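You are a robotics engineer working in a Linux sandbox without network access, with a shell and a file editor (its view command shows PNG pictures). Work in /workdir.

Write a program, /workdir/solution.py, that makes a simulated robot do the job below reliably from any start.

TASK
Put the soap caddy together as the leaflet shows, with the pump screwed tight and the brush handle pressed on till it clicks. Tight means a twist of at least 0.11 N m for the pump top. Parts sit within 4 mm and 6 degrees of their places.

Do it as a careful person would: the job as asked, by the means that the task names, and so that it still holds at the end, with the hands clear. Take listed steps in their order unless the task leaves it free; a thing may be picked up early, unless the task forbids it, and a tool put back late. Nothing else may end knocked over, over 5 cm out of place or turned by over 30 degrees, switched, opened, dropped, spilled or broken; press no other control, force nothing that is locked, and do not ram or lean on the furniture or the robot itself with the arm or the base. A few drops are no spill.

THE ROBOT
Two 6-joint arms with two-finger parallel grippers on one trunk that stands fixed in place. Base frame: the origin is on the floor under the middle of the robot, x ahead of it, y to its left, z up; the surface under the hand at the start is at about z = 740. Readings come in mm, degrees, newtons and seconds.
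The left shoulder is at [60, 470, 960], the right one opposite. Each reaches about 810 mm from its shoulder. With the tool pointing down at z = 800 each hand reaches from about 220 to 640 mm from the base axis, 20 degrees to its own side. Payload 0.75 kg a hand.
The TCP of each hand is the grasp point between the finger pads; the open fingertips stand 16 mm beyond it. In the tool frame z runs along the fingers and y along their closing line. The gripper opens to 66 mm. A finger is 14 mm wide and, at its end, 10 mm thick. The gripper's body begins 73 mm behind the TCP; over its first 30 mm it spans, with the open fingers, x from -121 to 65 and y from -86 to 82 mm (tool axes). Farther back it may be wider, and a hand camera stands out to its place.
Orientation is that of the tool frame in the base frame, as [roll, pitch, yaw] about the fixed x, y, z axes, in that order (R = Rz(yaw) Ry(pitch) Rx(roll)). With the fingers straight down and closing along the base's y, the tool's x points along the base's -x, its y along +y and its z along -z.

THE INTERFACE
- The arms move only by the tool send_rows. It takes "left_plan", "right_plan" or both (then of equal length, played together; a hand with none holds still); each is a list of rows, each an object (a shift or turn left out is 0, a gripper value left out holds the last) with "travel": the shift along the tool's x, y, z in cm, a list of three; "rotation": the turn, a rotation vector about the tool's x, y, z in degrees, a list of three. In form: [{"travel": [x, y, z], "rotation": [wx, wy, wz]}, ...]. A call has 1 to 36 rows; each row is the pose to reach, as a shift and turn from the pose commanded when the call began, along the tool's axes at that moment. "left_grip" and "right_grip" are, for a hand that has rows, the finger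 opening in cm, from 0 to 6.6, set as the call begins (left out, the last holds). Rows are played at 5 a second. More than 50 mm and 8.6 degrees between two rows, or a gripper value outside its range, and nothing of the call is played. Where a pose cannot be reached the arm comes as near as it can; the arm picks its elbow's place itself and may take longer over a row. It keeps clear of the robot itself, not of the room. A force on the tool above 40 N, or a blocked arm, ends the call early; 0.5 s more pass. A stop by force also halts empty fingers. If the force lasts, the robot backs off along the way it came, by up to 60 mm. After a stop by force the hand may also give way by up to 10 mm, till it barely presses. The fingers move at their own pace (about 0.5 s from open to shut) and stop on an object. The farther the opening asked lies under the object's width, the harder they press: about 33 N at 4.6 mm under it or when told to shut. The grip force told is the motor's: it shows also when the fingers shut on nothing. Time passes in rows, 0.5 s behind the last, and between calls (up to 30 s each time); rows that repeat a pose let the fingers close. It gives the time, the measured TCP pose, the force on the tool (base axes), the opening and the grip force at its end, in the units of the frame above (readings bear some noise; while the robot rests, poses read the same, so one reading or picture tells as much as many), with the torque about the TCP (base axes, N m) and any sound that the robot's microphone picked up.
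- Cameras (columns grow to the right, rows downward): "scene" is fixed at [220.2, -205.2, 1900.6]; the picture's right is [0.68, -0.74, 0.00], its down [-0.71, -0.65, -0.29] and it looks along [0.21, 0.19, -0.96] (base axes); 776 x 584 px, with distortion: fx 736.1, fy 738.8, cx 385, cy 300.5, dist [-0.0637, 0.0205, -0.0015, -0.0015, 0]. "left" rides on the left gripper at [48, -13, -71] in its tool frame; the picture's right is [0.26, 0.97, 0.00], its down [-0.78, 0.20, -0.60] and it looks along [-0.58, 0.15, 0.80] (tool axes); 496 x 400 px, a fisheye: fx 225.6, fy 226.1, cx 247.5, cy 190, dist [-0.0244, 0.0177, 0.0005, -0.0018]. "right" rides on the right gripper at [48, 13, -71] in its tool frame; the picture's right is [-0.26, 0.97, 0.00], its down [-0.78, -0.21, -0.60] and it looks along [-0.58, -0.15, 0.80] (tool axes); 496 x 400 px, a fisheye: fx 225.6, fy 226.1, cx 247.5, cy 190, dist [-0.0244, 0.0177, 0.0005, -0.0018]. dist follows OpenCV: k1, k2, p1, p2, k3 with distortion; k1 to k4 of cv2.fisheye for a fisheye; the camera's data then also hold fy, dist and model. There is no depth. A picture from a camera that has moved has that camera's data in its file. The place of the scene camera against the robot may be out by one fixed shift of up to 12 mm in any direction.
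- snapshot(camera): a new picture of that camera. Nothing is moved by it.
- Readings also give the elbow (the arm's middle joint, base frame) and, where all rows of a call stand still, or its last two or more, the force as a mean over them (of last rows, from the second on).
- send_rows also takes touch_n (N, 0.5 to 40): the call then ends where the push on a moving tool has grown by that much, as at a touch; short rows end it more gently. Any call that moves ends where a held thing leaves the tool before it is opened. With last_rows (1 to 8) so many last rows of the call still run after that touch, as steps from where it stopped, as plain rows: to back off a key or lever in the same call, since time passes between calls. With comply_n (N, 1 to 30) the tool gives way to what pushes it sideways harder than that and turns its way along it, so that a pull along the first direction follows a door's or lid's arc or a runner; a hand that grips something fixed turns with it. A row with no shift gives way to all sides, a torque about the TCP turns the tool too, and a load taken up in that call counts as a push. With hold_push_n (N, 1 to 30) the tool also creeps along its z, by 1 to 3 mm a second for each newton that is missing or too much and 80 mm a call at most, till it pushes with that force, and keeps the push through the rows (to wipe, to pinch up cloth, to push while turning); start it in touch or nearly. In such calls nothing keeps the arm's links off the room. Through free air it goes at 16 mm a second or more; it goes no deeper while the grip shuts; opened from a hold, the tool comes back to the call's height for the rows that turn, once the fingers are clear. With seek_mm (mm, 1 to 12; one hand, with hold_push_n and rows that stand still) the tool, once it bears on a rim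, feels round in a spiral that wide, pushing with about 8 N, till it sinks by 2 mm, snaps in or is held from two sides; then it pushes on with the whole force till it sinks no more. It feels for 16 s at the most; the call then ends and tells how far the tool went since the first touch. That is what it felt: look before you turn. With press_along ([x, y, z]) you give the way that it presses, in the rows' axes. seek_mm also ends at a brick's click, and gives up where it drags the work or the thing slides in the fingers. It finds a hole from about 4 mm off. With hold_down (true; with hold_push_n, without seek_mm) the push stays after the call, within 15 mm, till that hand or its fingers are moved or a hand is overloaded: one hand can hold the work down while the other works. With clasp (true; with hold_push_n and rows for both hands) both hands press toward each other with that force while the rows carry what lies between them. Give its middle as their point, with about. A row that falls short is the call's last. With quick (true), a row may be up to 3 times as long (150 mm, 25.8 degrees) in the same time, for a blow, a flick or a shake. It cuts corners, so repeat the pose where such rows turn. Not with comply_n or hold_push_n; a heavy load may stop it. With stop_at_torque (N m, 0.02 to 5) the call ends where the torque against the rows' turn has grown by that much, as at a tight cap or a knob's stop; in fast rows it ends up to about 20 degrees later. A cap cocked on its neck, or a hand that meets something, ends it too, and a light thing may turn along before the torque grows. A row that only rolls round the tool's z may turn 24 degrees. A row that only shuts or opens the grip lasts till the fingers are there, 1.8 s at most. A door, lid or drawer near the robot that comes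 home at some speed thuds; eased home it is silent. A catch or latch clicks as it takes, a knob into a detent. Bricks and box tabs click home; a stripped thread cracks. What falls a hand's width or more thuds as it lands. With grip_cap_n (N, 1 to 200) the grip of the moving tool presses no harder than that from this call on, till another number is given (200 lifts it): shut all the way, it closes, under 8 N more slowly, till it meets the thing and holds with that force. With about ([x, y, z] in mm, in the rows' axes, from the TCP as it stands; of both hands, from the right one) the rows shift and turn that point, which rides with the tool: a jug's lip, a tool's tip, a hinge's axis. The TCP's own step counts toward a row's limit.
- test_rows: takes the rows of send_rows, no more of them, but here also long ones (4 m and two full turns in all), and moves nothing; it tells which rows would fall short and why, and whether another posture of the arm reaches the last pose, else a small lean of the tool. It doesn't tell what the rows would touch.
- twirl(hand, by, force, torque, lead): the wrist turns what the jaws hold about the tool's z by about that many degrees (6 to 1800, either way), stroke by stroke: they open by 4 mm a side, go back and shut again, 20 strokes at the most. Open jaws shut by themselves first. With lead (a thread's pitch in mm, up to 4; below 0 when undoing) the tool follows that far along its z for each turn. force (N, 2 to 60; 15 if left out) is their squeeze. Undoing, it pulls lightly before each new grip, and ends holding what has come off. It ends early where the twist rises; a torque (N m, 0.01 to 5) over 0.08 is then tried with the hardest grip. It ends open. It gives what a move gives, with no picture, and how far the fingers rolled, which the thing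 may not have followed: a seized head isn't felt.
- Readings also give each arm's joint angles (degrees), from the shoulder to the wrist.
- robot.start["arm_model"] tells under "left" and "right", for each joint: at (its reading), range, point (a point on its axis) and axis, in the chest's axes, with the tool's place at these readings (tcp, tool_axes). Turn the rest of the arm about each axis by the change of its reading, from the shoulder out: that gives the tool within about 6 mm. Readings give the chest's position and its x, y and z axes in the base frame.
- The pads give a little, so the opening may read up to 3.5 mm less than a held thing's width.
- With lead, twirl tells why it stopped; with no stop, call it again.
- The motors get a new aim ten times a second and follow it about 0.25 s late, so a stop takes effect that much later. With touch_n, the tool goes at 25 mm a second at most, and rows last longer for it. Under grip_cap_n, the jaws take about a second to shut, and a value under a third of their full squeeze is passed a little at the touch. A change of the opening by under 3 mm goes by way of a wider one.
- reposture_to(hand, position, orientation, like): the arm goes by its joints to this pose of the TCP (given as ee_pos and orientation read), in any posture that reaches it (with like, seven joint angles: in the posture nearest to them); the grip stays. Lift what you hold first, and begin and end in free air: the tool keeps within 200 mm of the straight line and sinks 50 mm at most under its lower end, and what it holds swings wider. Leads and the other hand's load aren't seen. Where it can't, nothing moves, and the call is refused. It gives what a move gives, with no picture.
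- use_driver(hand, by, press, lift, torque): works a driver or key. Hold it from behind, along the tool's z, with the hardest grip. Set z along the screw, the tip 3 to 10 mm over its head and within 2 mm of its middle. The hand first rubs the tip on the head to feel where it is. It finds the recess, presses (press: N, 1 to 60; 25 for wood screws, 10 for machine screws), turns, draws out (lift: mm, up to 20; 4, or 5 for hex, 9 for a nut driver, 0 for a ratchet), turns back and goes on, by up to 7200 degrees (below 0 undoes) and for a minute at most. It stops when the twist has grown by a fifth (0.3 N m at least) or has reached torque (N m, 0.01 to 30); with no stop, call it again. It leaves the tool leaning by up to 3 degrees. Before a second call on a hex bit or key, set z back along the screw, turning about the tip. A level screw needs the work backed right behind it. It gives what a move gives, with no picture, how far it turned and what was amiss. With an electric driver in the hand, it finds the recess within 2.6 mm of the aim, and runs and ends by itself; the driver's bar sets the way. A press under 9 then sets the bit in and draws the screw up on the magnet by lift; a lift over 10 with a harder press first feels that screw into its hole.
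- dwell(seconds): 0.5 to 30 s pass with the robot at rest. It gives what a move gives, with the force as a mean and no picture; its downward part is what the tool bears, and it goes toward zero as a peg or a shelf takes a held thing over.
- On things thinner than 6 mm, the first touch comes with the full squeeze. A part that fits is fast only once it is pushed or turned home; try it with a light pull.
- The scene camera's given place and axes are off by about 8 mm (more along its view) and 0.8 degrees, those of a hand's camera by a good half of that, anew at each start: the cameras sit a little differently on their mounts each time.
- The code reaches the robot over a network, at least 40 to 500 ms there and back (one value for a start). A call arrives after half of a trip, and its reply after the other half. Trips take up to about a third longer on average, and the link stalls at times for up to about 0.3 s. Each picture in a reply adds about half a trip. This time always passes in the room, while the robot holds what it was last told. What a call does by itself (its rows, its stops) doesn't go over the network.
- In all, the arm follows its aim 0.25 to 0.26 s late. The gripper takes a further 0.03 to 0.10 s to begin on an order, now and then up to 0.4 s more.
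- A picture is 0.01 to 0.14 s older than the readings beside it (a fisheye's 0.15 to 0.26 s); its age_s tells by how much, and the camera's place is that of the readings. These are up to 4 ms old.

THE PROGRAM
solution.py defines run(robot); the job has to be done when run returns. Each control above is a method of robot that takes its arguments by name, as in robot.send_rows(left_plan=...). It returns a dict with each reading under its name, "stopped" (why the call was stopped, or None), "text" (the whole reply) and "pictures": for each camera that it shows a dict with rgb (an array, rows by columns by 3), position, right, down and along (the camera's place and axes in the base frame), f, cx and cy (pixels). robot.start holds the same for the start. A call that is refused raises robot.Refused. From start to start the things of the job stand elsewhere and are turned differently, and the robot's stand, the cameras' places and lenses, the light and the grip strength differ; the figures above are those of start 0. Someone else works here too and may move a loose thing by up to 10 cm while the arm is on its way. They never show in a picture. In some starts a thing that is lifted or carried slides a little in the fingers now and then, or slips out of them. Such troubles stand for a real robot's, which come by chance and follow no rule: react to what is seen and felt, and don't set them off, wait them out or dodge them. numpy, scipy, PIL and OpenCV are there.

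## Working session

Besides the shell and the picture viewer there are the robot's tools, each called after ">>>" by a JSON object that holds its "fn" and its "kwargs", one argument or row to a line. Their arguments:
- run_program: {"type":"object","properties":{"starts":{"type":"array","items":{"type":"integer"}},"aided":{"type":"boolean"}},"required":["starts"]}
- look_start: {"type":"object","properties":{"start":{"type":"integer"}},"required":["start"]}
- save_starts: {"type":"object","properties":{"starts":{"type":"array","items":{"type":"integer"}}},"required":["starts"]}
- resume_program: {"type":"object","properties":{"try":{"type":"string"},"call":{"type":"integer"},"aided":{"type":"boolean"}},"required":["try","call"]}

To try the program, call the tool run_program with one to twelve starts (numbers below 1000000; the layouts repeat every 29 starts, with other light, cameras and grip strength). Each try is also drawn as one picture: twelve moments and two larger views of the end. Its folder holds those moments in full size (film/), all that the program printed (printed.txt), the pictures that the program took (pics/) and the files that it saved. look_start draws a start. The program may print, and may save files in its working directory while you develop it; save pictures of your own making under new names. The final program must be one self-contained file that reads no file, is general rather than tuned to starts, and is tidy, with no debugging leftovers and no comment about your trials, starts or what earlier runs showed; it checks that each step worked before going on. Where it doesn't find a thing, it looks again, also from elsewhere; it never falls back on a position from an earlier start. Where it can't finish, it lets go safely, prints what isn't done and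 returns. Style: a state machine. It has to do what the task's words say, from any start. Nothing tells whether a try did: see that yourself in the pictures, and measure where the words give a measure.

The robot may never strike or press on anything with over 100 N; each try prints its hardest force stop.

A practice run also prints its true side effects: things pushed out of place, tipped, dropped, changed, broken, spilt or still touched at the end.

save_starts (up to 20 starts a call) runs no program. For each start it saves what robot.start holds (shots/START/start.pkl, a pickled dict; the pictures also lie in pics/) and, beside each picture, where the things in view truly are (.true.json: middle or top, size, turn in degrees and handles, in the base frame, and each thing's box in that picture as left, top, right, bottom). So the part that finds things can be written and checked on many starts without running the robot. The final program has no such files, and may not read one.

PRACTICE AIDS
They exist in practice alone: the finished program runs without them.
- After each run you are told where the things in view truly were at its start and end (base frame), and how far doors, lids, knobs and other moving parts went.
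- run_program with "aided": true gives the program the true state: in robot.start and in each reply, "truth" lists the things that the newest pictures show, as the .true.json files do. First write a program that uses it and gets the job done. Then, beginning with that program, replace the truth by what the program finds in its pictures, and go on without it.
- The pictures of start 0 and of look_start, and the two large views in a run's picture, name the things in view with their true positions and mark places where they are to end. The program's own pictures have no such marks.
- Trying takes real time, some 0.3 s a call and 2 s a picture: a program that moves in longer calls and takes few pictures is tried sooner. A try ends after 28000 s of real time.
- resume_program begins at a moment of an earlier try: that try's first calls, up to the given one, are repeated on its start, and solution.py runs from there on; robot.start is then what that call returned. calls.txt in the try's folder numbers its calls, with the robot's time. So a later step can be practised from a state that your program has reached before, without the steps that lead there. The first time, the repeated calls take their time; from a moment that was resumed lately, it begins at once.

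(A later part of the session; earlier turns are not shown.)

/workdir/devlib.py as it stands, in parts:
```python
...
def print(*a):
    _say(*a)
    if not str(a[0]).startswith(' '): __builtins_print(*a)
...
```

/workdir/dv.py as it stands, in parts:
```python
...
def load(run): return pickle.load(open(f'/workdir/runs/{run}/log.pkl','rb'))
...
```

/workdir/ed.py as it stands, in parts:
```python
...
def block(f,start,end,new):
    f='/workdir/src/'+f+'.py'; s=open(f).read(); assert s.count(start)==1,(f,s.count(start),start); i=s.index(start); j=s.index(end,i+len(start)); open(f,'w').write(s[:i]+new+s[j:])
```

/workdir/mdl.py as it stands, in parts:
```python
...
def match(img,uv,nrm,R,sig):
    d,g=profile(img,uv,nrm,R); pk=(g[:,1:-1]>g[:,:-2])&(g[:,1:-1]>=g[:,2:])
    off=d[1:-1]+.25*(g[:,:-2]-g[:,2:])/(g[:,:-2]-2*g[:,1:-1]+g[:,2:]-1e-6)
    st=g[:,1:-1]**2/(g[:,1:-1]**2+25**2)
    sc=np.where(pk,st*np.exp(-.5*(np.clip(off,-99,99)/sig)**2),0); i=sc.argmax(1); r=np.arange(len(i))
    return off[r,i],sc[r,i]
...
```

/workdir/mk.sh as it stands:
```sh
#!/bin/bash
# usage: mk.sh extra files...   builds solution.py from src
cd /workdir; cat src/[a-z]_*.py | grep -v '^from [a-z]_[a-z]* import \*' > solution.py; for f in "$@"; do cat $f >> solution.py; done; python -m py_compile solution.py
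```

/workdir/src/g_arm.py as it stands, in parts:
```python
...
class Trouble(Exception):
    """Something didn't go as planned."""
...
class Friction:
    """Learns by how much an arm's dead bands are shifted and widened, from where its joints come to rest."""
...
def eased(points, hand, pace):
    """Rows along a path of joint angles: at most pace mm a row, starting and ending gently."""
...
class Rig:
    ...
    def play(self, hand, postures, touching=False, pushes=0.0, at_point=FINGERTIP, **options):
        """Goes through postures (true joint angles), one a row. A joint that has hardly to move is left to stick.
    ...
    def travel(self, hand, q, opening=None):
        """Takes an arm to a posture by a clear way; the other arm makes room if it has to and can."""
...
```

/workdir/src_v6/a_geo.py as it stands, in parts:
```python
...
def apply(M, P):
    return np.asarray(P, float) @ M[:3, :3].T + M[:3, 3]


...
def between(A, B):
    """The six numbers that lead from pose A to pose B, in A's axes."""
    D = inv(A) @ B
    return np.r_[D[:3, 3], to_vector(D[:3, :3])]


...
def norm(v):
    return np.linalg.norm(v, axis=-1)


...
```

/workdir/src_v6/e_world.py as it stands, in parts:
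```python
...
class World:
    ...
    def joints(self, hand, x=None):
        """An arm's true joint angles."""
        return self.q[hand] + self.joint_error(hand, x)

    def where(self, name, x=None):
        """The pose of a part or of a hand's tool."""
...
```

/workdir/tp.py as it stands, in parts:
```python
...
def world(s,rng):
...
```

```bash
cd /workdir && export OMP_NUM_THREADS=1 OPENBLAS_NUM_THREADS=1; grep -v -E '^    arrive' runs/042_start189/trace.txt | cut -c1-170 | grep -B32 -A32 -E 'should be' | grep -v -E '^[0-9]+ (watch|carry)'
```

```text
   look 256 left 1.4s pump 0.92/1 bottle 0.86/2 dish 0.98/0 frame 0.96/2 rail 0.97/0 stand 0.96/1 grid 1.00/0
   look 255 right 0.4s pump 0.88/4 bottle -
   look 259 right 0.2s pump 0.92/0
   look 260 left 1.0s pump 0.91/1 dish 0.98/1 frame 0.95/1 rail 0.97/0 bottle 0.85/0 stand 0.96/0 grid 0.94/0
  hover [ 0.2  1.3 65.4  0.1 -0.1  0. ] [0.4 0.8 0.4 0.4 0.3 3.1]
  settled [ 0.9 -1.1 65.2 -0.1 -0.   0. ]
  lowered 48.5 [-0.2 -0.3 47.9  0.3 -0.1  0. ]
  lowered 35.8 [ 0.4  1.  35.5  0.1 -0.   0. ]
  lowered 23.2 [-0.8  1.6 23.1 -0.2  0.   0. ]
  lowered 10.5 [ 0.2 -0.2 10.9  0.   0.  -0. ]
   look 269 right 1.0s pump 0.86/0 bottle 0.78/9 p1 0.96/4
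   look 270 left 1.0s pump 0.70/1 dish 0.98/0 frame 0.97/0 rail 0.97/0 stand 0.90/0 bottle 0.85/0
   look 270 left 1.1s pump 0.75/1 dish 0.98/0 frame 0.97/0 rail 0.97/0 stand 0.91/0 bottle 0.84/0 grid 0.99/0
   look 269 right 0.5s pump 0.87/0 bottle 0.38/0 p1 0.48/1
  hover [ 0.  -0.2  9.6 -0.1  0.2  0. ] [0.5 0.9 0.5 0.4 0.3 3. ]
  settled [ 0.  -0.2  9.6 -0.1  0.2  0. ]
  lowered -4.0 [ 2.1  0.5  3.6  0.7 -1.   0. ]
271 press pump t=664 real=1420
   look 273 right 0.5s pump 0.86/2 p1 0.47/2 bottle 0.52/1
   look 274 left 0.8s dish 0.97/1 frame 0.93/0 pump 0.74/2 rail 0.97/0 stand 0.89/0
  pressed [ 2.4  0.7  3.1  1.2 -1.7  0. ] [-0.2, -0.2, 8.0] 0
274 release pump t=666 real=1430
278 check pump t=674 real=1441
   look 279 right 0.7s pump 0.56/5 frame 1.00/8 p1 0.99/3 bottle 0.86/2
   look 280 left 0.9s pump 0.50/1 dish 0.97/0 frame 0.96/1 rail 0.98/0 stand 0.67/0 grid 0.98/0
   look 280 left 1.0s pump 0.49/1 dish 0.98/1 frame 0.96/1 rail 0.98/0 stand 0.66/0 grid 0.98/1
   look 279 right 1.6s pump 0.56/5 frame 1.00/8 p1 0.99/2 bottle 0.87/2
   adopt pump [0.45] [0. 0. 0. 0. 0. 0.]
   adopt pump [0.5, 0.63, 0.53, 0.61, 0.57] [0. 0. 0. 0. 0. 0.]
   adopt pump [0.51] [-0.1  0.1 -0.   0.  -0.   0. ]
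   adopt pump [0.47, 0.0, 0.0, 0.0, 0.0, 0.0] [-0.1  0.1 -0.   0.  -0.   0. ]
   adopt pump [0.51] [-0.1  0.1 -0.   0.  -0.   0. ]
In check: the pump isn't where it should be
280 recover pump t=674 real=1461
284 choose pump t=695 real=1479
284 seek pump t=695 real=1479
   look 289 left 0.8s frame 0.90/1 dish 0.94/1 bottle 0.56/1 rail 0.98/2 p2 0.99/0
   adopt pump [0.56, 0.7, 0.51, 0.83, 0.55, 0.48] [  8.3  -7.    2.9 -11.2   4.8  43.3]
289 choose pump t=722 real=1522
290 approach pump t=722 real=1532 right cost 1.3 z [ 0.5 -0.1 -0.9] at [-3.1  0.8 71.6] w 29.5 to bottle False
   look 293 right 0.7s pump 0.88/4 rail 1.00/2 frame 0.89/0 bottle 0.79/1 dish 0.99/2
   look 295 right 0.9s pump 0.77/2 frame 0.92/2 p1 0.91/1 bottle 0.73/1 dish 0.95/1 rail 1.00/0
   look 297 right 0.9s pump 0.80/1 frame 0.91/2 dish 0.93/1 p1 0.89/1 bottle 0.75/1 rail 1.00/0
297 grip pump t=752 real=1550
  width 29.0 of 29.5 [ 0.6 -0.8  0.4  0.1  0.1  0.4]
301 lift pump t=762 real=1558
   adopt bottle [0.26, 0.22] [ 29.7  18.6 -69.2  10.8  -9.2 -43. ]
   look 303 right 0.7s pump 0.90/4 frame 0.83/1 bottle 0.35/0 rail 0.65/4 dish 0.83/3
  slid [-4.5 -0.7  0.4 -0.5  3.6  0.4] sunk 43.44637575683061 43.04006942237039
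305 insert pump t=778 real=1583
   look 306 right 0.5s pump 0.95/1 bottle 0.92/3 rail 0.99/15
   look 307 left 1.2s bottle 0.92/1 pump 0.98/8 dish 0.94/5 frame 0.93/5 rail 0.83/11
307 choose pump t=778 real=1588
309 insert pump t=786 real=1599
   look 310 right 0.5s pump 0.89/1 bottle 0.95/2 rail 0.98/9
   look 311 left 0.6s bottle 0.90/2 pump 0.97/4 dish 0.95/1 frame 0.91/2 rail 0.78/8
   look 314 right 1.3s pump 0.94/1 rail 0.99/1 bottle 0.86/5 frame 0.93/10
   look 315 left 1.2s pump 0.99/8 dish 0.95/2 frame 0.91/3 rail 0.83/1 bottle 0.90/0
  hover [ 0.6  0.7 68.5  0.   0.   0. ] [0.3 0.3 0.2 0.2 0.3 3.4]
  settled [ 0.5 -0.  64.4 -0.  -0.   0. ]
  lowered 48.5 [ 0.8  0.2 49.8  0.1 -0.1 -0. ]
```

```bash
cd /workdir && cat src/a_geo.py src/c_hand.py; sed -n 450,565p src/e_world.py
```

```text
"""Assembles the soap caddy with two arms.

One estimate (World) holds the pose of every part and the errors of the arms and cameras; each picture
refines it by fitting the parts' edges. The job itself is the state machine in Job.
Lengths are in mm, angles in degrees, poses are 4 x 4 matrices.
"""
import functools
import heapq
import itertools
from typing import NamedTuple

import cv2
import numpy as np
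from scipy.ndimage import gaussian_filter
from scipy.spatial import ConvexHull
from scipy.spatial.transform import Rotation

TABLE = 740.0
HANDS = ("left", "right")
I3, I4 = np.eye(3), np.eye(4)
UP = np.array([0.0, 0.0, 1.0])
DOWN = np.diag([-1.0, 1.0, -1.0])


# ---------------------------------------------------------------- geometry

def rot(axis, angle):
    c, s = np.cos(np.radians(angle)), np.sin(np.radians(angle))
    i, j = (axis + 1) % 3, (axis + 2) % 3
    R = np.eye(3)
    R[i, i], R[i, j], R[j, i], R[j, j] = c, -s, s, c
    return R


def rot_x(angle):
    return rot(0, angle)


def rot_y(angle):
    return rot(1, angle)


def rot_z(angle):
    return rot(2, angle)


def from_vector(w):
    return cv2.Rodrigues(np.radians(np.asarray(w, float)))[0]


def to_vector(R):
    return Rotation.from_matrix(R).as_rotvec(degrees=True)


def pose(p=(0, 0, 0), R=I3):
    M = np.eye(4)
    M[:3, :3], M[:3, 3] = R, p
    return M


def inv(M):
    return pose(-M[:3, :3].T @ M[:3, 3], M[:3, :3].T)


def apply(M, P):
    return np.asarray(P, float) @ M[:3, :3].T + M[:3, 3]


def nudge(d):
    """The pose of a shift and a rotation vector (six numbers)."""
    return pose(d[:3], from_vector(d[3:]))


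def between(A, B):
    """The six numbers that lead from pose A to pose B, in A's axes."""
    D = inv(A) @ B
    return np.r_[D[:3, 3], to_vector(D[:3, :3])]


def shifted(M, v):
    return pose(M[:3, 3] + v, M[:3, :3])


def norm(v):
    return np.linalg.norm(v, axis=-1)


def unit(v):
    return v / (norm(v)[..., None] + 1e-12)


def angle_of(a, b):
    return np.degrees(np.arccos(np.clip(unit(a) @ unit(b), -1, 1)))


def heading(v):
    return np.degrees(np.arctan2(v[1], v[0]))


def both_ways(limit, step):
    return np.arange(-limit, limit + 1, step)


def wrapped(angle, period=360):
    return (angle + period / 2) % period - period / 2


def aligning(a, b):
    """The shortest rotation that takes direction a to direction b."""
    return from_vector(unit(np.cross(a, b)) * angle_of(a, b))


def project(cam, P):
    """Pixels of points given in the camera's frame."""
    x, y, z, k = P[..., 0], P[..., 1], P[..., 2], cam["dist"]
    if cam["model"] == "fisheye":
        r = np.hypot(x, y) + 1e-9
        t = np.arctan2(r, z)
        s = t * (1 + t**2 * (k[0] + t**2 * (k[1] + t**2 * (k[2] + t**2 * k[3])))) / r
        u, v = x * s, y * s
    else:
        x, y = x / z, y / z
        r2 = x * x + y * y
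        s = 1 + r2 * (k[0] + r2 * (k[1] + r2 * k[4]))
        u = x * s + 2 * k[2] * x * y + k[3] * (r2 + 2 * x * x)
        v = y * s + k[2] * (r2 + 2 * y * y) + 2 * k[3] * x * y
    return np.stack([cam["f"] * u + cam["cx"], cam["fy"] * v + cam["cy"]], -1)


# ---------------------------------------------------------------- the arms' kinematics

SHOULDER_READ = {"left": np.array([60.0, 470.0, 960.0]), "right": np.array([60.0, -470.0, 960.0])}  # as the readings have them
SHOULDER = dict(SHOULDER_READ)  # where they truly are, as far as is known; the World keeps this up to date
JOINT_SIGN = {"left": np.array([-1.0, 1, 1, -1, 1, -1]), "right": np.ones(6)}
UPPER, UPPER_BEND, FOREARM, HAND = 305.85, 11.227, 300.0, 199.7
JOINT_MIN = np.array([-170.0, -100, 25, -168, -100, -166])
JOINT_MAX = np.array([170.0, 68, 168, 168, 122, 166])


def arm_links(hand, q):
    """The elbow, the wrist and the tool's pose at joint angles q."""
    base = rot_z(q[0])
    fore = base @ rot_y(q[1] + q[2])
    R = fore @ rot_z(q[3]) @ rot_y(q[4]) @ rot_z(q[5])
    elbow = SHOULDER[hand] + UPPER * (base @ rot_y(q[1] + UPPER_BEND))[:, 2]
    wrist = elbow + FOREARM * fore[:, 2]
    return elbow, wrist, pose(wrist + HAND * R[:, 2], R)


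def forward(hand, q):
    return arm_links(hand, q)[2]


def inverse(hand, M, near=None):
    """Joint angles for a tool pose, with the wrist in the posture nearest to near; None if it is too far."""
    w = M[:3, 3] - HAND * M[:3, 2] - SHOULDER[hand]
    d = norm(w)
    if not 40 < d < UPPER + FOREARM - 0.01:
        return None
    bend = np.degrees(np.arccos((d * d - UPPER**2 - FOREARM**2) / (2 * UPPER * FOREARM)))
    lift = np.degrees(np.arccos((UPPER**2 + d * d - FOREARM**2) / (2 * UPPER * d)))
    q = [heading(w), np.degrees(np.arccos(w[2] / d)) - lift - UPPER_BEND, bend + UPPER_BEND]
    W = (rot_z(q[0]) @ rot_y(q[1] + q[2])).T @ M[:3, :3]
    wrist = np.array([heading(W[:, 2]), np.degrees(np.arccos(np.clip(W[2, 2], -1, 1))), heading(W[2] * [-1, 1, 0])])
    options = wrist, wrapped(wrist * [1, -1, 1] + [180, 0, 180])
    if near is None:
        return np.r_[q, options[int(abs(wrist[0]) > 90)]]
    return np.r_[q, min((near[3:] + wrapped(v - near[3:]) for v in options), key=lambda v: norm(v - near[3:]))]


def jacobian(hand, q, point):
    """The shift of a point that rides with the tool, and the tool's turn, for a degree of each joint (base axes)."""
    elbow, wrist, M = arm_links(hand, q)
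    across, fore = rot_z(q[0])[:, 1], rot_z(q[0]) @ rot_y(q[1] + q[2]) @ rot_z(q[3])
    axes = np.array([UP, across, across, fore[:, 2], fore[:, 1], M[:3, 2]])
    pivots = np.array([SHOULDER[hand], SHOULDER[hand], elbow, wrist, wrist, wrist])
    return np.c_[np.radians(np.cross(axes, point - pivots)), axes].T

from b_shape import *
FINGER_TIP = np.array([(8.4, 0.7, 17.2), (-1.4, 0.1, 15.8), (-1.4, 2, 15.8)])
FINGER_WINDOW = np.array([(0.2, 2.8, -6.2), (-11.2, 5.7, -39.9)])
FINGER_KNEE = np.array([(19.3, 23.55, -36), (19.3, 5.6, -36), (-19.75, 5.2, -36), (-19.75, 22, -36)])
FINGER_ROOT = np.array([(x, y, z) for x, z in ((26, -55), (-25.5, -55), (21, -74), (-21, -74)) for y in (6.8, 27)])


@functools.lru_cache(maxsize=None)
def finger_shape(opening):
    s = Shape()
    for u in SIDES:
        tip, knee, root, window = ((p + [0, opening / 2, 0]) * [1, u, 1] for p in (FINGER_TIP, FINGER_KNEE, FINGER_ROOT, FINGER_WINDOW))
        s.solid(ROBOT, np.r_[tip, knee])
        s.solid(ROBOT, np.r_[knee, root])
        s.box(GROUND, (-7.3, u * opening / 2, -12), (7.3, u * (opening / 2 + 9.5), 16.5), 0)
        s.line(0.75 * tip[0] + 0.25 * tip[1], 0.25 * tip[0] + 0.75 * tip[1], 1.5)
        s.line(0.97 * tip[1] + 0.03 * knee[2], knee[2], 2)
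        s.line(0.3 * tip[0] + 0.7 * knee[0], 0.96 * tip[0] + 0.04 * knee[0], 2)
        s.line(*window, 2)
    return s.done()


def body_shape(side):
    """The gripper behind its fingers, with the lens on that side."""
    s = Shape(berth=5)
    s.box(ROBOT, (-21, -84, -104), (19, 84, -73), 0)
    s.box(ROBOT, (-38, -42, -116), (32, 42, -80), 0)
    s.box(ROBOT, (-121, -24, -152), (-68, 24, -96), 0)
    s.box(ROBOT, (-68, -22, -142), (-30, 22, -112), 0)
    s.box(ROBOT, (32, 0, -100), (65, 27 * side, -71), 0)
    s.turned(ROBOT, [(36, -HAND - 20), (36, -116)], step=0)
    return s.done()


def link_shape():
    s = Shape(berth=15)
    s.turned(ROBOT, [(38, -20), (38, 320)], step=0)
    return s.done()


BODY, LINK = {"left": body_shape(-1), "right": body_shape(1)}, link_shape()


def arm_things(hand, q, opening):
    """Shape and pose of an arm's fingers, gripper, forearm and upper arm."""
    elbow, wrist, M = arm_links(hand, q)
    links = [(LINK, pose(a, rot_z(q[0]) @ rot_y(pitch))) for a, pitch in ((elbow, q[1] + q[2]), (SHOULDER[hand], q[1] + UPPER_BEND))]
    return [(finger_shape(round(4 * opening) / 4), M), (BODY[hand], M)] + links
        best = zip(*np.unravel_index(np.argsort(-scores, axis=None)[:300], scores.shape))
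        return distinct(name, (shifted(poses[i], shifts[j]) for i, j in best), 4)

    def aim_nozzle(self, views):
        """Turns the pump about its axis if the pictures show its nozzle better there; its round body says nothing about that."""
        M = self.where("pump")
        others, poses = self.parts(["pump"]) + [(PUMP_BODY, M)], [M @ pose(R=rot_z(a)) for a in range(0, 360, 3)]
        best = poses[sum(view.outline_match(NOZZLE, poses, np.zeros((1, 3)), others) for view in views).argmax()]

        def share(view, N):
            back = inv(view.eye)
            edges = Edges(view, NOZZLE, back @ N, [(shape, back @ T) for shape, T in others + view.arms + [(NOZZLE, N)]], 3)
            return edges.share(np.zeros(6)) if edges.count > 8 else 0.5

        now, then = (np.mean([share(view, N) for view in views]) for N in (M, best))
        print("   nozzle", round(between(M, best)[5]), round(now, 2), round(then, 2))  # DEV
        if abs(between(M, best)[5]) > 5 and then > max(now + 0.15, GOOD_FIT):
            self.put("pump", best, "bottle", [0.5, 0.5, 0.7, 0.7, 0.7, 3])
            for view in views:
                self.refine(view, "pump")

    def hunt(self, views, name, low, high, cell):
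        """The likeliest poses of a lost part, in any attitude, within a box: where the pictures agree on its colours."""
        skin, others = SHAPES[name].skin, self.parts([name] + self.riders(name))
        materials, kind = np.unique(skin[:, 3].astype(int), return_inverse=True)
        grid = np.stack(np.meshgrid(*(np.arange(a, b, cell) for a, b in zip(low, high)), indexing="ij"), -1)
        votes, seen = zip(*(view.evidence(grid.reshape(-1, 3), materials, others) for view in views))
        field = ((sum(votes) - 0.2) / (sum(seen)[:, None] + 0.5)).astype(np.float32).reshape(*grid.shape[:3], -1)
        field = np.pad(field, [(1, 1)] * 3 + [(0, 0)], constant_values=-1)
        soft = gaussian_filter(np.maximum(field, 0), [4 / cell] * 3 + [0], mode="constant") + 0.1 * field

        def score(field, middles, turns):
            cells = (middles[:, None] + (skin[:, :3] - SHAPES[name].middle) @ turns.transpose(0, 2, 1) - low) / cell + 1.5
            return field[(*np.moveaxis(np.clip(cells.astype(int), 0, np.array(field.shape[:3]) - 1), -1, 0), kind)].mean(1)

        count, random = 3000, self.random
        level = np.array([1, 1, 1] if name in PLACED else [0, 0, 1])
        weight = np.maximum(soft[1:-1, 1:-1, 1:-1].max(3).ravel(), 0).astype(float) ** 2 + 1e-12
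        angles = random.uniform(0, 360, (count, 3))
        angles[::2, :2] = np.round(angles[::2, :2] / 90) * 90
        turns = Rotation.from_euler("xyz", angles * level, degrees=True).as_matrix()
        on_skin = skin[random.integers(len(skin), size=count), :3] - SHAPES[name].middle
        middles = grid.reshape(-1, 3)[random.choice(len(weight), count, p=weight / weight.sum())] - np.einsum("nij,nj->ni", turns, on_skin)
        for step, size in enumerate(np.geomspace(14, 1.0, 9)):
            stage = soft if step < 6 else field
            scores = score(stage, middles, turns)
            keep = np.argsort(-scores)[:max(60, count >> step)]
            middles, turns, scores = middles[keep], turns[keep], scores[keep]
            for _ in range(5 + 5 * step):
                shift, turn = random.normal(0, size, (2, len(keep), 3)) * random.uniform(0, 1, (2, len(keep), 1))
                turned = Rotation.from_rotvec(turn * level * 1.3 / SHAPES[name].radius).as_matrix() @ turns
                tried = score(stage, middles + shift, turned)
                better = tried > scores
                middles[better], turns[better], scores[better] = (middles + shift)[better], turned[better], tried[better]
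        return distinct(name, [upright(name, pose(middles[k], turns[k]) @ pose(-SHAPES[name].middle)) for k in np.argsort(-scores)], 5)

    def leads(self, views, name, spots):
        """The spots of a grid over the table, the most promising first: where a lost part's main colour shows, then what is hidden."""
        points, others = spots.reshape(-1, 3), self.parts([name] + self.riders(name))
        material = np.bincount(SHAPES[name].skin[:, 3].astype(int)).argmax()
        votes, seen = zip(*(view.evidence(points, [material], others) for view in views))
        above = points.mean(0) + 9000 * UP
        covered = cast_all(others, above, unit(points - above))[0] < norm(points - above) + 6
        promise = gaussian_filter(np.where(covered, -1, (sum(votes)[:, 0] - 0.2) / (sum(seen) + 0.5)).reshape(spots.shape[:2]), 2).ravel()
        while promise.max() > -1:
            best = points[promise.argmax()]
            promise[norm(points - best) < 70] = -1
            yield best

    def adopt(self, views, name, poses, holder, sigma, least):
        """Fits a part in the pictures from each of the poses, and keeps the best if that share of its edges is met."""
        before = self.saved()
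        best = least, before
        self.trials = []  # DEV
        for M in poses:
            self.restore(before)
            self.put(name, M, holder, sigma)
            for view in views:
                share, _, x, P = self.fit(view, name)
                if share > 0.45:
                    self.x, self.P = x, P
            share = self.agreement(views, name) * (holder is not None or self.credible(views, name))
            self.trials.append(round(float(share), 2))  # DEV
            if share > best[0]:
                best = share, self.saved()
        self.restore(best[1])
        print("   adopt", name, self.trials, name in self.base and between(poses[0], self.where(name)))  # DEV
        return best[1] is not before

    def search_around(self, views, name, M, least):
        """Searches for a part in any attitude around a pose. Gives whether it was found."""
        middle, reach = apply(M, SHAPES[name].middle)[:2], SHAPES[name].radius + 70
        poses = self.hunt(views, name, np.r_[middle - reach, TABLE], np.r_[middle + reach, TABLE + 175], 4)
        poses += [N for view in views if view.camera in HANDS for N in self.sighted(view, name, [middle])]
        return self.adopt(views, name, [M] + poses, None, [4, 4, 4, 6, 6, 6], least)

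    def regain(self, views, name):
        """Searches around for a part that doesn't fit where it was. Gives whether it was found."""
        M, holder, root = self.where(name), self.holder[name], self.root(name)
        if holder in (*HANDS, "bottle"):
            sigma, now = [2, 1.5, 2, 4, 4, 4], self.agreement(views, name)
            found = self.adopt(views[::-1], name, [M], holder, sigma, max(now + 0.05, 0.85)) \
                or self.adopt(views, name, [M] + self.strayed(views, name), holder, sigma, max(now + 0.08, GOOD_FIT)) or now > FAIR_FIT
            if found or holder in HANDS:
                return found
        if holder is None and any(self.find(view, name, [apply(M, SHAPES[name].middle)[:2]], 130, 0.75) for view in views):
            return True
        if holder and root in self.known() and all(self.refine(view, root) < GOOD_FIT for view in views) and self.regain(views, root):
            M = self.where(name)
        return self.adopt(views, name, [M], holder, [3] * 6, 0.75) or len(views) > 1 and self.search_around(views, name, M, SURE_FIT) \
            or self.adopt(views, name, [M], holder, [3] * 6, FAIR_FIT)
```

```bash
cd /workdir && cat src/d_view.py; grep -n 'DEV' src/*.py | cut -c1-90
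```

```text
from c_hand import *
# ---------------------------------------------------------------- pictures

# hue, its spread, then the ranges of saturation and of brightness against the mat's
COLOURS = {BAMBOO: (38, 9, 0.25, 1.1, 0.08, 9), GREEN: (115, 34, 0.17, 1.1, 0.08, 9), BROWN: (28, 8, 0.42, 1.1, 0.15, 1.7),
           ORANGE: (21, 7.5, 0.48, 1.1, 0.08, 9), RED: (5, 8, 0.35, 1.1, 0.08, 9), WOOD: (32, 8, 0.3, 0.9, 0.08, 9),
           BRISTLE: (42, 14, 0.2, 0.8, 0.2, 9)}
MAT = np.array([112.0, 121.0, 127.0])


def ramp(v, edge, width):
    return np.clip(0.5 + (v - edge) / width, 0, 1)


def likeness(raw, gain):
    """How well each pixel suits each material, from 0 to 1; gain balances the picture on the mat's colour."""
    rgb = raw * gain.astype(np.float32)
    glare, blank = ramp(raw.max(2), 240, 24), ramp(raw.min(2), 232, 24)
    hue, saturation, value = cv2.split(cv2.cvtColor(rgb, cv2.COLOR_RGB2HSV))
    value = value / MAT.max()
    warmth = np.log((rgb[..., 0] + 8) / (rgb[..., 2] + 8))
    like = {m: ramp(-np.abs(wrapped(hue - h)), -1.4 * dh - 10 * glare, dh) * ramp(saturation, s0 * (1 - 0.4 * glare), 0.12) * ramp(-saturation, -s1, 0.12)
            * ramp(value, v0, 0.15) * ramp(-value, -v1, 0.4) for m, (h, dh, s0, s1, v0, v1) in COLOURS.items()}
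    pale = ramp(-saturation, -0.3, 0.12)
    shaded = ramp(warmth, 0.1, 0.08) * ramp(-saturation, -0.42, 0.1) * ramp(-np.abs(hue - 40), -16, 10) * ramp(value, 0.38, 0.15) * ramp(-value, -1, 0.3)
    like[CREAM] = np.maximum(pale * np.maximum(ramp(warmth, 0.04, 0.1) * ramp(value, 0.8, 0.4), blank), shaded)
    like[WHITE] = np.maximum(pale * np.maximum(ramp(warmth, 0.0, 0.1) * ramp(value, 1.1, 0.3), blank), shaded)
    like[STEEL] = pale * np.maximum(ramp(warmth, -0.03, 0.08) * ramp(value, 0.35, 0.3), np.maximum(ramp(value, 1.45, 0.3), blank))
    like[BLACK] = like[ROBOT] = ramp(-value, -0.62, 0.25) * ramp(-saturation * np.maximum(value, 0.3), -0.14, 0.08)
    like[GROUND] = 0 * value
    return np.stack([like[m] for m in range(len(like))], -1).astype(np.float32)


def sampled(image, uv):
    uv = uv.astype(np.float32)
    return cv2.remap(image, uv[..., 0], uv[..., 1], cv2.INTER_LINEAR, borderMode=cv2.BORDER_REPLICATE)


def in_sight(cam, P, margin=4):
    """Pixels of points in the camera's frame, and which of them the picture covers."""
    uv = project(cam, P)
    height, width = cam["rgb"].shape[:2]
    seen = (P[..., 2] > 0.3 * norm(P)) & (uv > margin).all(-1) & (uv < [width - 1 - margin, height - 1 - margin]).all(-1)
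    if cam["model"] == "fisheye":
        seen &= norm(uv - [cam["cx"], cam["cy"]]) < width / 2 - 2 - margin
    return uv, seen


def cast_all(things, eye, rays):
    """How far rays from eye go among things (pairs of shape and pose), and the material that they meet."""
    far, what = np.full(len(rays), np.inf), np.zeros(len(rays), int)
    for shape, M in things:
        v = apply(M, shape.middle) - eye
        k = np.flatnonzero((v @ v - np.maximum(rays @ v, 0) ** 2 < shape.radius**2))
        if len(k):
            f, w = shape.cast(apply(inv(M), eye), rays[k] @ M[:3, :3])
            nearer = f < far[k]
            far[k[nearer]], what[k[nearer]] = f[nearer], w[nearer]
    return far, what


class Edges:
    """The visible edge points of a shape in a picture, each with the picture's edges nearby that might be it."""

    def __init__(self, view, shape, M, things, reach):
        """M is the shape's pose and things are all that can hide it, in the camera's frame."""
        points, stretches, smooth = shape.samples(inv(M)[:3, 3])
        lever, P, along = points - shape.middle, apply(M, points), stretches @ M[:3, :3].T
        uv, seen = in_sight(view.cam, P)
        seen[seen] = cast_all(things, np.zeros(3), unit(P[seen]))[0] > norm(P[seen]) - 1.5
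        lever, P, along, uv, smooth = lever[seen], P[seen], along[seen], uv[seen], smooth[seen]
        rate = np.stack([project(view.cam, P + 0.01 * e) - uv for e in I3], -1) / 0.01
        tangent = np.einsum("nij,nj->ni", rate, along)
        normal = unit(tangent)[:, ::-1] * [-1, 1]
        across = np.einsum("ni,nij->nj", normal, rate)
        pixel = across / norm(across)[:, None] ** 2
        sides = [cast_all(things, np.zeros(3), unit(P + u * 1.5 * pixel)) for u in SIDES]
        keep = (norm(tangent) > 0.5) & ~(smooth & (sides[0][1] == sides[1][1]))
        for far, what in sides:
            keep &= (far > norm(P) - 12) | ((what != ROBOT) & (far > norm(P) - 40))
        push = (across @ M[:3, :3])[keep]
        self.rates = np.c_[push, np.radians(np.cross(lever[keep], push))]
        self.uv, self.normal = uv[keep], normal[keep]
        self.length = np.minimum(norm(tangent[keep]), 12.0)
        self.noise, self.leeway = np.hypot(0.3, 0.12 * norm(push)), np.hypot(0.75, 0.5 * norm(push))
        self.telling = self.length * np.where(sides[0][1] == sides[1][1], 0.3, 1.0)[keep]
        self.count = len(self.uv)
        if self.count:
            self._find(view, [what[keep] for _, what in sides], reach)

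    def _find(self, view, materials, reach):
        d = np.arange(-2 * int(reach) - 6, 2 * int(reach) + 7) / 2
        line = self.uv[:, None] + d[None, :, None] * self.normal[:, None]
        side = (self.normal[:, ::-1] * [-1, 1])[:, None]
        strip = sum(sampled(view.rgb, line + o * side) for o in (-1, 0, 1)) / 3
        step = norm(strip[:, 2:] - strip[:, :-2]) / (strip[:, 1:-1].max(2) + 50)
        before, here, after = step[:, 2:-4], step[:, 3:-3], step[:, 4:-2]
        offset = d[4:-4] + 0.25 * (before - after) / np.minimum(before - 2 * here + after, -1e-6)
        score = ((here > before) & (here >= after)) * here**2 / (here**2 + 0.055**2)
        col, row = np.moveaxis(np.clip(np.rint(line).astype(int), 0, np.array(view.rgb.shape[1::-1]) - 1), -1, 0)
        a, b = (m[:, None] for m in materials)
        low, high = (row[:, :-8], col[:, :-8]), (row[:, 8:], col[:, 8:])
        suits_a = np.where(a == GROUND, 1 - 0.6 * view.like[(*low, b)], view.like[(*low, a)])
        suits_b = np.where(b == GROUND, 1 - 0.6 * view.like[(*high, a)], view.like[(*high, b)])
        score = score * np.where(a == b, 0.1 + 0.7 * np.maximum(suits_a, suits_b), (0.2 + 0.8 * suits_a) * (0.2 + 0.8 * suits_b))
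        best = np.argsort(-score, axis=1)[:, :5]
        self.score = np.take_along_axis(score, best, 1)
        self.offset = np.where(self.score > 0, np.take_along_axis(offset, best, 1), 99)

    def support(self, moves, blur):
        """For each move of the shape (six numbers), how well each candidate edge is met."""
        miss = self.offset - (moves @ self.rates.T)[..., None]
        return self.score * np.exp(-0.5 * (miss / np.hypot(blur, self.noise)[:, None]) ** 2)

    def share(self, move):
        """How much of the edges is met after a move, with leeway for the model's own errors."""
        miss = (self.offset - (self.rates @ move)[:, None]) / self.leeway[:, None]
        return np.minimum((self.score * np.exp(-0.5 * miss**2)).max(1) / 0.25, 1) @ self.telling / self.telling.sum()

    def worth(self, moves, blur):
        return np.log(1 + self.support(moves, blur).max(-1) / 0.15) @ self.length / 12

    def settle(self, moves, mean, spread, blurs, trust):
        """Slides each move onto the edges under a prior; gives the moves and the information in the edges."""
        prior = np.linalg.inv(spread)
        for blur in blurs:
            met = self.support(moves, blur)
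            sharp = met**2
            aim = (sharp * self.offset).sum(-1) / (sharp.sum(-1) + 1e-12)
            weight = met.max(-1) / (met.max(-1) + 0.15) * self.length * trust / (self.noise**2 + 0.25 * blur**2)
            information = np.einsum("kn,ni,nj->kij", weight, self.rates, self.rates)
            moves = np.linalg.solve(information + prior, ((weight * aim) @ self.rates + prior @ mean)[..., None])[..., 0]
        return moves, information


class View:
    """One picture with its colours balanced on the mat."""

    def __init__(self, camera, cam, eye, arms, gain):
        self.camera, self.cam, self.eye, self.arms = camera, cam, eye, arms
        ground = np.stack(np.meshgrid(np.arange(270.0, 620, 6), np.arange(-290.0, 300, 6), [TABLE]), -1).reshape(-1, 3)
        uv, seen = in_sight(cam, apply(inv(eye), ground))
        rgb = cam["rgb"][uv[seen, 1].astype(int), uv[seen, 0].astype(int)] + 1.0
        tint = rgb / rgb.mean(1, keepdims=True) * gain / gain.mean() - MAT / MAT.mean()
        mat = (norm(tint) < 0.1) & (rgb.mean(1) > 55) & (rgb.mean(1) < 200)
        if mat.sum() > 200:
            cool = tint[:, 0] - tint[:, 2]
            mat &= cool < np.percentile(cool[mat], 25) + 0.06
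            gain = MAT / np.median(rgb[mat], axis=0)
        self.gain = gain
        self.rgb = cam["rgb"].astype(np.float32)
        self.like = likeness(cv2.GaussianBlur(self.rgb, (0, 0), 0.6), gain)

    def discount(self, earlier, things):
        """Rules out the pixels that look as they did in an earlier picture of a fixed camera, but for where things lay then."""
        now, then = (cv2.GaussianBlur(view.rgb * view.gain.astype(np.float32), (0, 0), 1) for view in (self, earlier))
        same = ramp(-norm(now - then) / (then.max(2) + 30), -0.12, 0.08)
        covered = np.zeros(same.shape, np.uint8)
        for shape, M in things:
            cv2.fillConvexPoly(covered, cv2.convexHull(project(self.cam, apply(inv(self.eye) @ M, shape.corners)).astype(np.int32)), 1)
        self.like *= (1 - same * (1 - cv2.dilate(covered, np.ones((9, 9)))))[..., None]

    def evidence(self, points, materials, things):
        """How much the picture speaks for (1) or against (-1) each of a part's materials at each point, and which points it shows."""
        P = apply(inv(self.eye), points)
        uv, seen = in_sight(self.cam, P, 1)
        col, row = np.rint(uv[seen]).astype(int).T
        first, which = np.unique(row // 2 * 1000 + col // 2, return_index=True, return_inverse=True)[1:]
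        far, what = (a[which] for a in cast_all(things + self.arms, self.eye[:3, 3], unit(points[seen][first] - self.eye[:3, 3])))
        like = self.like[..., materials][row, col]
        taken = self.like[row, col, what] * (what != ROBOT)
        votes = np.zeros((len(points), len(materials)), np.float32)
        votes[seen] = np.maximum(like, 0.7 * like.max(1, keepdims=True)) * (2 - taken[:, None]) - 1
        seen[seen] = far > norm(P[seen]) - 2
        return votes * seen[:, None], seen

    def outline_match(self, shape, poses, shifts, things):
        """For each pose of a shape and each shift of it, how well its edges lie on the picture's."""
        smooth = cv2.GaussianBlur(self.rgb, (0, 0), 0.8)
        gx, gy = (np.gradient(smooth, axis=k) / (smooth.max(2, keepdims=True) + 50) for k in (1, 0))
        tensor = np.dstack([(gx * gx - gy * gy).sum(2), 2 * (gx * gy).sum(2)]) / ((gx * gx + gy * gy).sum(2, keepdims=True) + 0.025**2)
        tensor, back, scores = cv2.GaussianBlur(tensor, (0, 0), 2), inv(self.eye), []
        things = [(thing, back @ M) for thing, M in things + self.arms]
        w = np.stack(np.meshgrid(*2 * [np.arange(-60, 61) / 50]), -1).reshape(-1, 2)
        depth = cast_all(things, np.zeros(3), np.c_[unit(w) * np.sin(norm(w))[:, None], np.cos(norm(w))])[0].reshape(121, 121)
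        for M in poses:
            M = back @ M
            points, stretches, _ = shape.samples(inv(M)[:3, 3])
            P, along = apply(M, points), stretches @ M[:3, :3].T
            keep = cast_all([(shape, M)], np.zeros(3), unit(P))[0] > norm(P) - 1.5
            if not keep.any():
                scores.append(np.zeros(len(shifts)))
                continue
            P, along = P[keep], along[keep]
            tangent = (project(self.cam, P + 0.01 * along) - project(self.cam, P)) / 0.01
            tx, ty = unit(tangent).T
            P = (P + (shifts @ back[:3, :3].T)[:, None]).astype(np.float32)
            uv, seen = in_sight(self.cam, P)
            w = unit(P[..., :2]) * np.arccos(np.clip(unit(P)[..., 2:], 0.37, 1))
            seen &= depth[tuple(np.rint(60 + 50 * w[..., ::-1]).astype(int).transpose(2, 0, 1))] > norm(P) - 3
            length = np.minimum(norm(tangent), 12.0) * seen
            met = (sampled(tensor, uv) * np.c_[ty * ty - tx * tx, -2 * tx * ty]).sum(2)
            scores.append((met * length).sum(1) / np.sqrt(length.sum(1) + 100))
        return np.array(scores)

    def search(self, eye, group, blockers, poses, radius, cell=2.0):
        """Slides each of the poses over the table within radius, matching the colours of the group's silhouette.

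        The group is a list of shapes with their poses against its first. Gives (score, pose) for each pose.
        """
        main = group[0][0]
        centre = apply(poses[0], main.middle)
        half = int((main.radius * 1.25 + 22) / cell)
        span = np.arange(-half - int(radius / cell), half + int(radius / cell) + 1) * cell
        plane = centre + np.stack(np.meshgrid(span, span, [0.0]), -1)[:, :, 0]
        uv, seen = in_sight(self.cam, apply(inv(eye), plane), 1)
        rays = plane[::3, ::3] - eye[:3, 3]
        far, other = (a.reshape(rays.shape[:2]) for a in cast_all(blockers, eye[:3, 3], unit(rays).reshape(-1, 3)))
        free, other = (a.repeat(3, 0).repeat(3, 1)[:len(span), :len(span)] for a in (far > norm(rays), other))
        like = np.dstack([sampled(self.like[..., m], uv) for m in range(ROBOT + 1)])
        taken = np.take_along_axis(like, other[..., None], 2)[..., 0] * (other != ROBOT)
        materials = {s[0] for shape, _ in group for s in shape.solids}
        evidence = {m: (2 * like[..., m] * (1 - taken) - 1) * (seen & free) for m in materials}
        found = []
        for M in poses:
            labels = np.zeros((2 * half + 1, 2 * half + 1), np.uint8)
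            solids = [(s[0], apply(M @ place, s[1]) - eye[:3, 3]) for shape, place in group for s in shape.solids]
            for material, v in sorted(solids, key=lambda s: -norm(s[1]).max()):
                flat = eye[:2, 3] + v[:, :2] * (centre[2] - eye[2, 3]) / np.minimum(v[:, 2:], -20) - centre[:2]
                cv2.fillConvexPoly(labels, cv2.convexHull(np.rint((flat / cell + half) * 16).astype(np.int32)), material, shift=4)
            score, total = 0, 1e-6
            for m in materials:
                inside = (labels == m).astype(np.float32)
                band = cv2.dilate(inside, np.ones((9, 9))) * (labels == 0)
                weight = np.sqrt(inside.sum())
                template = weight * (inside / (inside.sum() + 1) - band / (band.sum() + 1))
                score, total = score + cv2.matchTemplate(evidence[m], template, cv2.TM_CCORR), total + 2 * weight
            _, best, _, at = cv2.minMaxLoc(score / total)
            found.append((best, shifted(M, [*((np.array(at) - len(score) // 2) * cell), 0])))
        return sorted(found, key=lambda f: -f[0])

src/e_world.py:298:        self.last = (edges, moves[k], strain[k])  # DEV
src/e_world.py:338:        self.note = f"{name} {share:.2f}/{self.last[2]:.0f}" if length 
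src/e_world.py:351:        self.notes = []  # DEV
src/e_world.py:354:            self.note = name + " -"  # DEV
src/e_world.py:356:            self.notes.append(self.note)  # DEV
src/e_world.py:425:        self.trials = sorted([t[:2] for t in trials])[::-1]  # DEV
src/e_world.py:465:        print("   nozzle", round(between(M, best)[5]), round(now, 2), r
src/e_world.py:523:        self.trials = []  # DEV
src/e_world.py:532:            self.trials.append(round(float(share), 2))  # DEV
src/e_world.py:536:        print("   adopt", name, self.trials, name in self.base and betw
src/g_arm.py:135:        self.note = self.world.q[hand] - at, way * (run > 0.4)  # DEV
src/g_arm.py:179:                print("    arrive", apply(self.world.where(hand), point) 
src/h_job.py:48:                print("  " + __import__("traceback").format_exc()) if not 
src/h_job.py:120:            print("  lowered", round(height, 1), self.planner.miss(self.n
src/h_job.py:142:                print("   review", name, round(share, 2)) if share < 0.7 
src/h_job.py:313:        print("  width", width, "of", grip.width, between(M, world.where(
src/h_job.py:346:        print("  slid", between(inv(self.leg.grip.tool), inv(grip.tool)),
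src/h_job.py:401:            print("  hover", self.planner.miss(name), np.sqrt(np.diag(sel
src/h_job.py:403:            print("  settled", self.planner.miss(name))  # DEV
src/h_job.py:422:            print("  pressed", self.planner.miss(name), rig.reading[hand 
src/h_job.py:442:        print("  placed", self.name, self.planner.miss(self.name))  # DEV
src/h_job.py:445:            print("  brush", self.planner.off_centre("head"))  # DEV
src/h_job.py:541:        print("  twists", twists, rig.reading[hand + "_wrist_force"], bet
src/h_job.py:551:            print("  face", turn, off)  # DEV
src/h_job.py:622:        print("  inspect", turn, off, {n: self.planner.miss(n) for n in P
```

```bash
cd /workdir && python - <<'E'
from ed import *
block('g_arm','        for done in range(tries + 3):','    def travel(self','''        for passable in [0] * tries + [4.5, 4.5, 6]:
            now = self.world.where(hand)
            miss = apply(now, point) - apply(M, point)
            there = norm(sideways @ miss) < within and abs(miss @ along) < 1 + within and norm(between(now, M)[3:]) < 0.3 + 0.2 * within
            if there or norm(miss) < passable:
                return
            start = eased([self.world.joints(hand), q - run], hand, 10)
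            self.play(hand, np.r_[start[:max(1, len(start) - 3)], [q - f * run for f in (1, 1, 0.6, 0.3, 0.13, 0.04, 0)]])
            print("    arrive", apply(self.world.where(hand), point) - apply(M, point), self.note[0] * 10)  # DEV
        self.friction[hand] = Friction(hand)
        raise Trouble(f"the {hand} arm is held up")

''')
E
cat ed.py; sed -n 158,186p src/g_arm.py; for r in runs/042*; do echo $r $(grep twists $r/trace.txt | sed -E 's/.*twists (\[[^]]*\]).*/\1/' | tr -d ' ' | tail -9); done
```

```text
def sub(f,a,b):
    f='/workdir/src/'+f+'.py' if '.' not in f else '/workdir/'+f; s=open(f).read(); assert s.count(a)==1,(f,s.count(a),a); open(f,'w').write(s.replace(a,b))
def block(f,start,end,new):
    f='/workdir/src/'+f+'.py'; s=open(f).read(); assert s.count(start)==1,(f,s.count(start),start); i=s.index(start); j=s.index(end,i+len(start)); open(f,'w').write(s[:i]+new+s[j:])
    def arrive(self, hand, M, point, along, within, tries=3):
        """Brings the tool to a pose from which it will go along a direction, till a point (in its frame) is within so many mm.

        A joint at rest jumps when it breaks free, so all of them take a short run-up, as much along that direction as may be.
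        """
        q = self.posture(hand, M)
        J = jacobian(hand, q, apply(M, point))
        sideways = I3 - np.outer(along, along)
        ahead = np.linalg.pinv(J, 0.01) @ np.r_[6 * along, 0, 0, 0]
        runs = [np.where(np.abs(ahead) > 0.2, np.sign(ahead), signs) * np.maximum(np.abs(ahead), RUN_UP)
                for signs in itertools.product(SIDES, repeat=6)]
        run = min(runs, key=lambda r: norm(sideways @ J[:3] @ r) - 0.5 * along @ J[:3] @ r)
        for passable in [0] * tries + [4.5, 4.5, 6]:
            now = self.world.where(hand)
            miss = apply(now, point) - apply(M, point)
            there = norm(sideways @ miss) < within and abs(miss @ along) < 1 + within and norm(between(now, M)[3:]) < 0.3 + 0.2 * within
            if there or norm(miss) < passable:
                return
            start = eased([self.world.joints(hand), q - run], hand, 10)
            self.play(hand, np.r_[start[:max(1, len(start) - 3)], [q - f * run for f in (1, 1, 0.6, 0.3, 0.13, 0.04, 0)]])
            print("    arrive", apply(self.world.where(hand), point) - apply(M, point), self.note[0] * 10)  # DEV
        self.friction[hand] = Friction(hand)
        raise Trouble(f"the {hand} arm is held up")

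    def travel(self, hand, q, opening=None):
        """Takes an arm to a posture by a clear way; the other arm makes room if it has to and can."""
        if q is None:
            raise Trouble(f"the {hand} arm doesn't reach")
        way = self.planner.route(hand, q, opening)
runs/042_start181 [0.05,0.07,0.01] [0.05,0.05,0.01] [0.02,0.04,0.0] [0.08,0.01,0.02] [0.04,0.07,0.15] [0.19,0.18,0.12] [0.16,0.13,0.12] [0.21,0.15,0.09] [0.17,0.15,0.1]
runs/042_start183 [0.07,0.08,0.04] [0.01,0.06,0.05] [0.02,-0.02,0.08] [0.03,0.0,0.08] [0.03,0.04,0.06] [0.05,0.01,0.16] [0.16,0.21,0.15] [0.17,0.18,0.2]
runs/042_start184 [0.01,0.05,-0.02] [0.01,0.04,0.01] [0.04,-0.02,0.02] [0.0,0.0,0.02] [0.05,0.0,0.02] [0.04,0.04,0.01] [0.13,0.19,0.16]
runs/042_start185 [0.03,0.01,0.03] [0.01,0.05,-0.02] [0.04,0.01,0.03] [-0.05,0.0,0.03] [0.03,-0.01,-0.01] [0.01,0.06,0.12] [0.11,0.19,0.14]
runs/042_start186 [0.03,0.06,0.03] [0.02,0.05,0.0] [0.05,0.01,0.04] [0.06,0.08,0.04] [0.05,0.02,0.05] [0.02,0.04,0.16] [0.17,0.19,0.25] [0.16,0.19,0.19] [0.17,0.2,0.19]
runs/042_start187 [0.04,0.05,-0.01] [0.01,0.06,0.02] [0.06,0.08,0.05] [0.05,0.05,0.05] [0.05,0.06,0.02] [0.02,0.05,0.15] [0.17,0.19,0.12] [0.15,0.14,0.11] [0.15,0.21,0.2]
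runs/042_start188 [0.02,0.01,0.07] [0.05,0.02,0.07] [0.07,0.03,0.02] [0.04,0.08,0.06] [0.06,0.04,0.02] [0.03,0.19,0.18] [0.0,0.19,0.25]
runs/042_start189 [0.05,0.01,0.03] [0.06,0.04,0.01] [0.04,-0.02,0.03] [0.04,0.04,0.0] [0.09,0.07,0.03] [0.06,0.05,0.14] [0.23,0.09,0.16] [0.17,0.15,0.15] [0.2,0.1,0.12]
runs/042_start190 [0.04,0.05,0.01] [0.02,0.05,0.03] [0.0,-0.01,0.06] [0.02,0.0,0.0] [0.02,0.05,0.05] [0.05,0.02,0.11] [0.19,0.16,0.14]
runs/042_start191
```

```bash
cd /workdir && export OMP_NUM_THREADS=1 OPENBLAS_NUM_THREADS=1; ./mk.sh devlib.py; cat > t31.py <<'E'
from dv import *
import glob,re
for d in sorted(glob.glob('runs/04[0-2]*')):
    R=d.split('/')[-1]; L={e['n']:e for e in load(R)['log']}
    st=[int(m[1]) for l in open(d+'/trace.txt') if (m:=re.match(r'(\d+) (stroke|face) ',l))]
    rows=[]
    for a,b in zip(st,st[1:]):
        es=[L[n] for n in range(a+1,b+1) if L[n]['name']=='send_rows' and L[n]['r']]
        h='left' if 'left_plan' in es[0]['k'] else 'right'
        es=[e for e in es if h+'_plan' in e['k'] and e['r'][h+'_grip_force']>5 and abs(e['k'][h+'_plan'][-1]['rotation'][2])>40]
        if len(es)==3: rows.append([[e['r'][h+'_moment'][2],e['r'][h+'_wrist_force'][2]] for e in es])
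    if not rows: continue
    r=np.array(rows); m=r[...,0]; free=m[:4].mean(); k=np.flatnonzero(m.ravel()>0.125)
    t=m.ravel()[k[0]:] if len(k) else m.ravel()[-1:]
    print(R,len(r),'free %.3f'%free,'stiff n %d mean %.3f'%(len(t),t.mean()),'diff %.3f'%(t.mean()-free),'push %.1f'%r[-2:,:,1].mean())
E
python t31.py
```

```text
040_start116 8 free 0.070 stiff n 6 mean 0.162 diff 0.092 push 14.4
040_start124 9 free 0.070 stiff n 10 mean 0.187 diff 0.117 push 18.7
040_start135 7 free 0.067 stiff n 4 mean 0.208 diff 0.141 push 21.2
040_start172 9 free 0.046 stiff n 9 mean 0.139 diff 0.093 push 15.4
040_start174 8 free 0.066 stiff n 7 mean 0.183 diff 0.117 push 19.1
040_start175 9 free 0.061 stiff n 10 mean 0.154 diff 0.093 push 18.1
040_start176 9 free 0.010 stiff n 9 mean 0.151 diff 0.141 push 22.4
040_start31 9 free 0.015 stiff n 9 mean 0.150 diff 0.135 push 21.3
041_start173 8 free 0.058 stiff n 7 mean 0.209 diff 0.151 push 23.4
041_start177 8 free 0.048 stiff n 7 mean 0.186 diff 0.138 push 21.6
041_start178 8 free 0.035 stiff n 6 mean 0.172 diff 0.137 push 19.0
041_start179 8 free 0.019 stiff n 7 mean 0.143 diff 0.124 push 19.4
041_start180 8 free 0.049 stiff n 7 mean 0.171 diff 0.122 push 13.0
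041_start182 7 free 0.084 stiff n 4 mean 0.183 diff 0.098 push 20.3
041_start5156 9 free 0.052 stiff n 10 mean 0.141 diff 0.089 push 18.0
041_start57 8 free 0.053 stiff n 7 mean 0.220 diff 0.167 push 23.3
041_start81 7 free 0.058 stiff n 4 mean 0.175 diff 0.118 push 21.6
042_start181 10 free 0.035 stiff n 13 mean 0.148 diff 0.113 push 21.2
042_start183 8 free 0.042 stiff n 7 mean 0.176 diff 0.134 push 22.2
042_start184 7 free 0.013 stiff n 3 mean 0.160 diff 0.147 push 16.7
042_start185 7 free 0.014 stiff n 2 mean 0.165 diff 0.151 push 19.4
042_start186 9 free 0.039 stiff n 10 mean 0.187 diff 0.148 push 22.3
042_start187 9 free 0.043 stiff n 10 mean 0.159 diff 0.116 push 16.8
042_start188 7 free 0.045 stiff n 5 mean 0.162 diff 0.117 push 17.8
042_start189 9 free 0.027 stiff n 10 mean 0.151 diff 0.124 push 15.4
042_start190 7 free 0.023 stiff n 3 mean 0.163 diff 0.141 push 22.9
```

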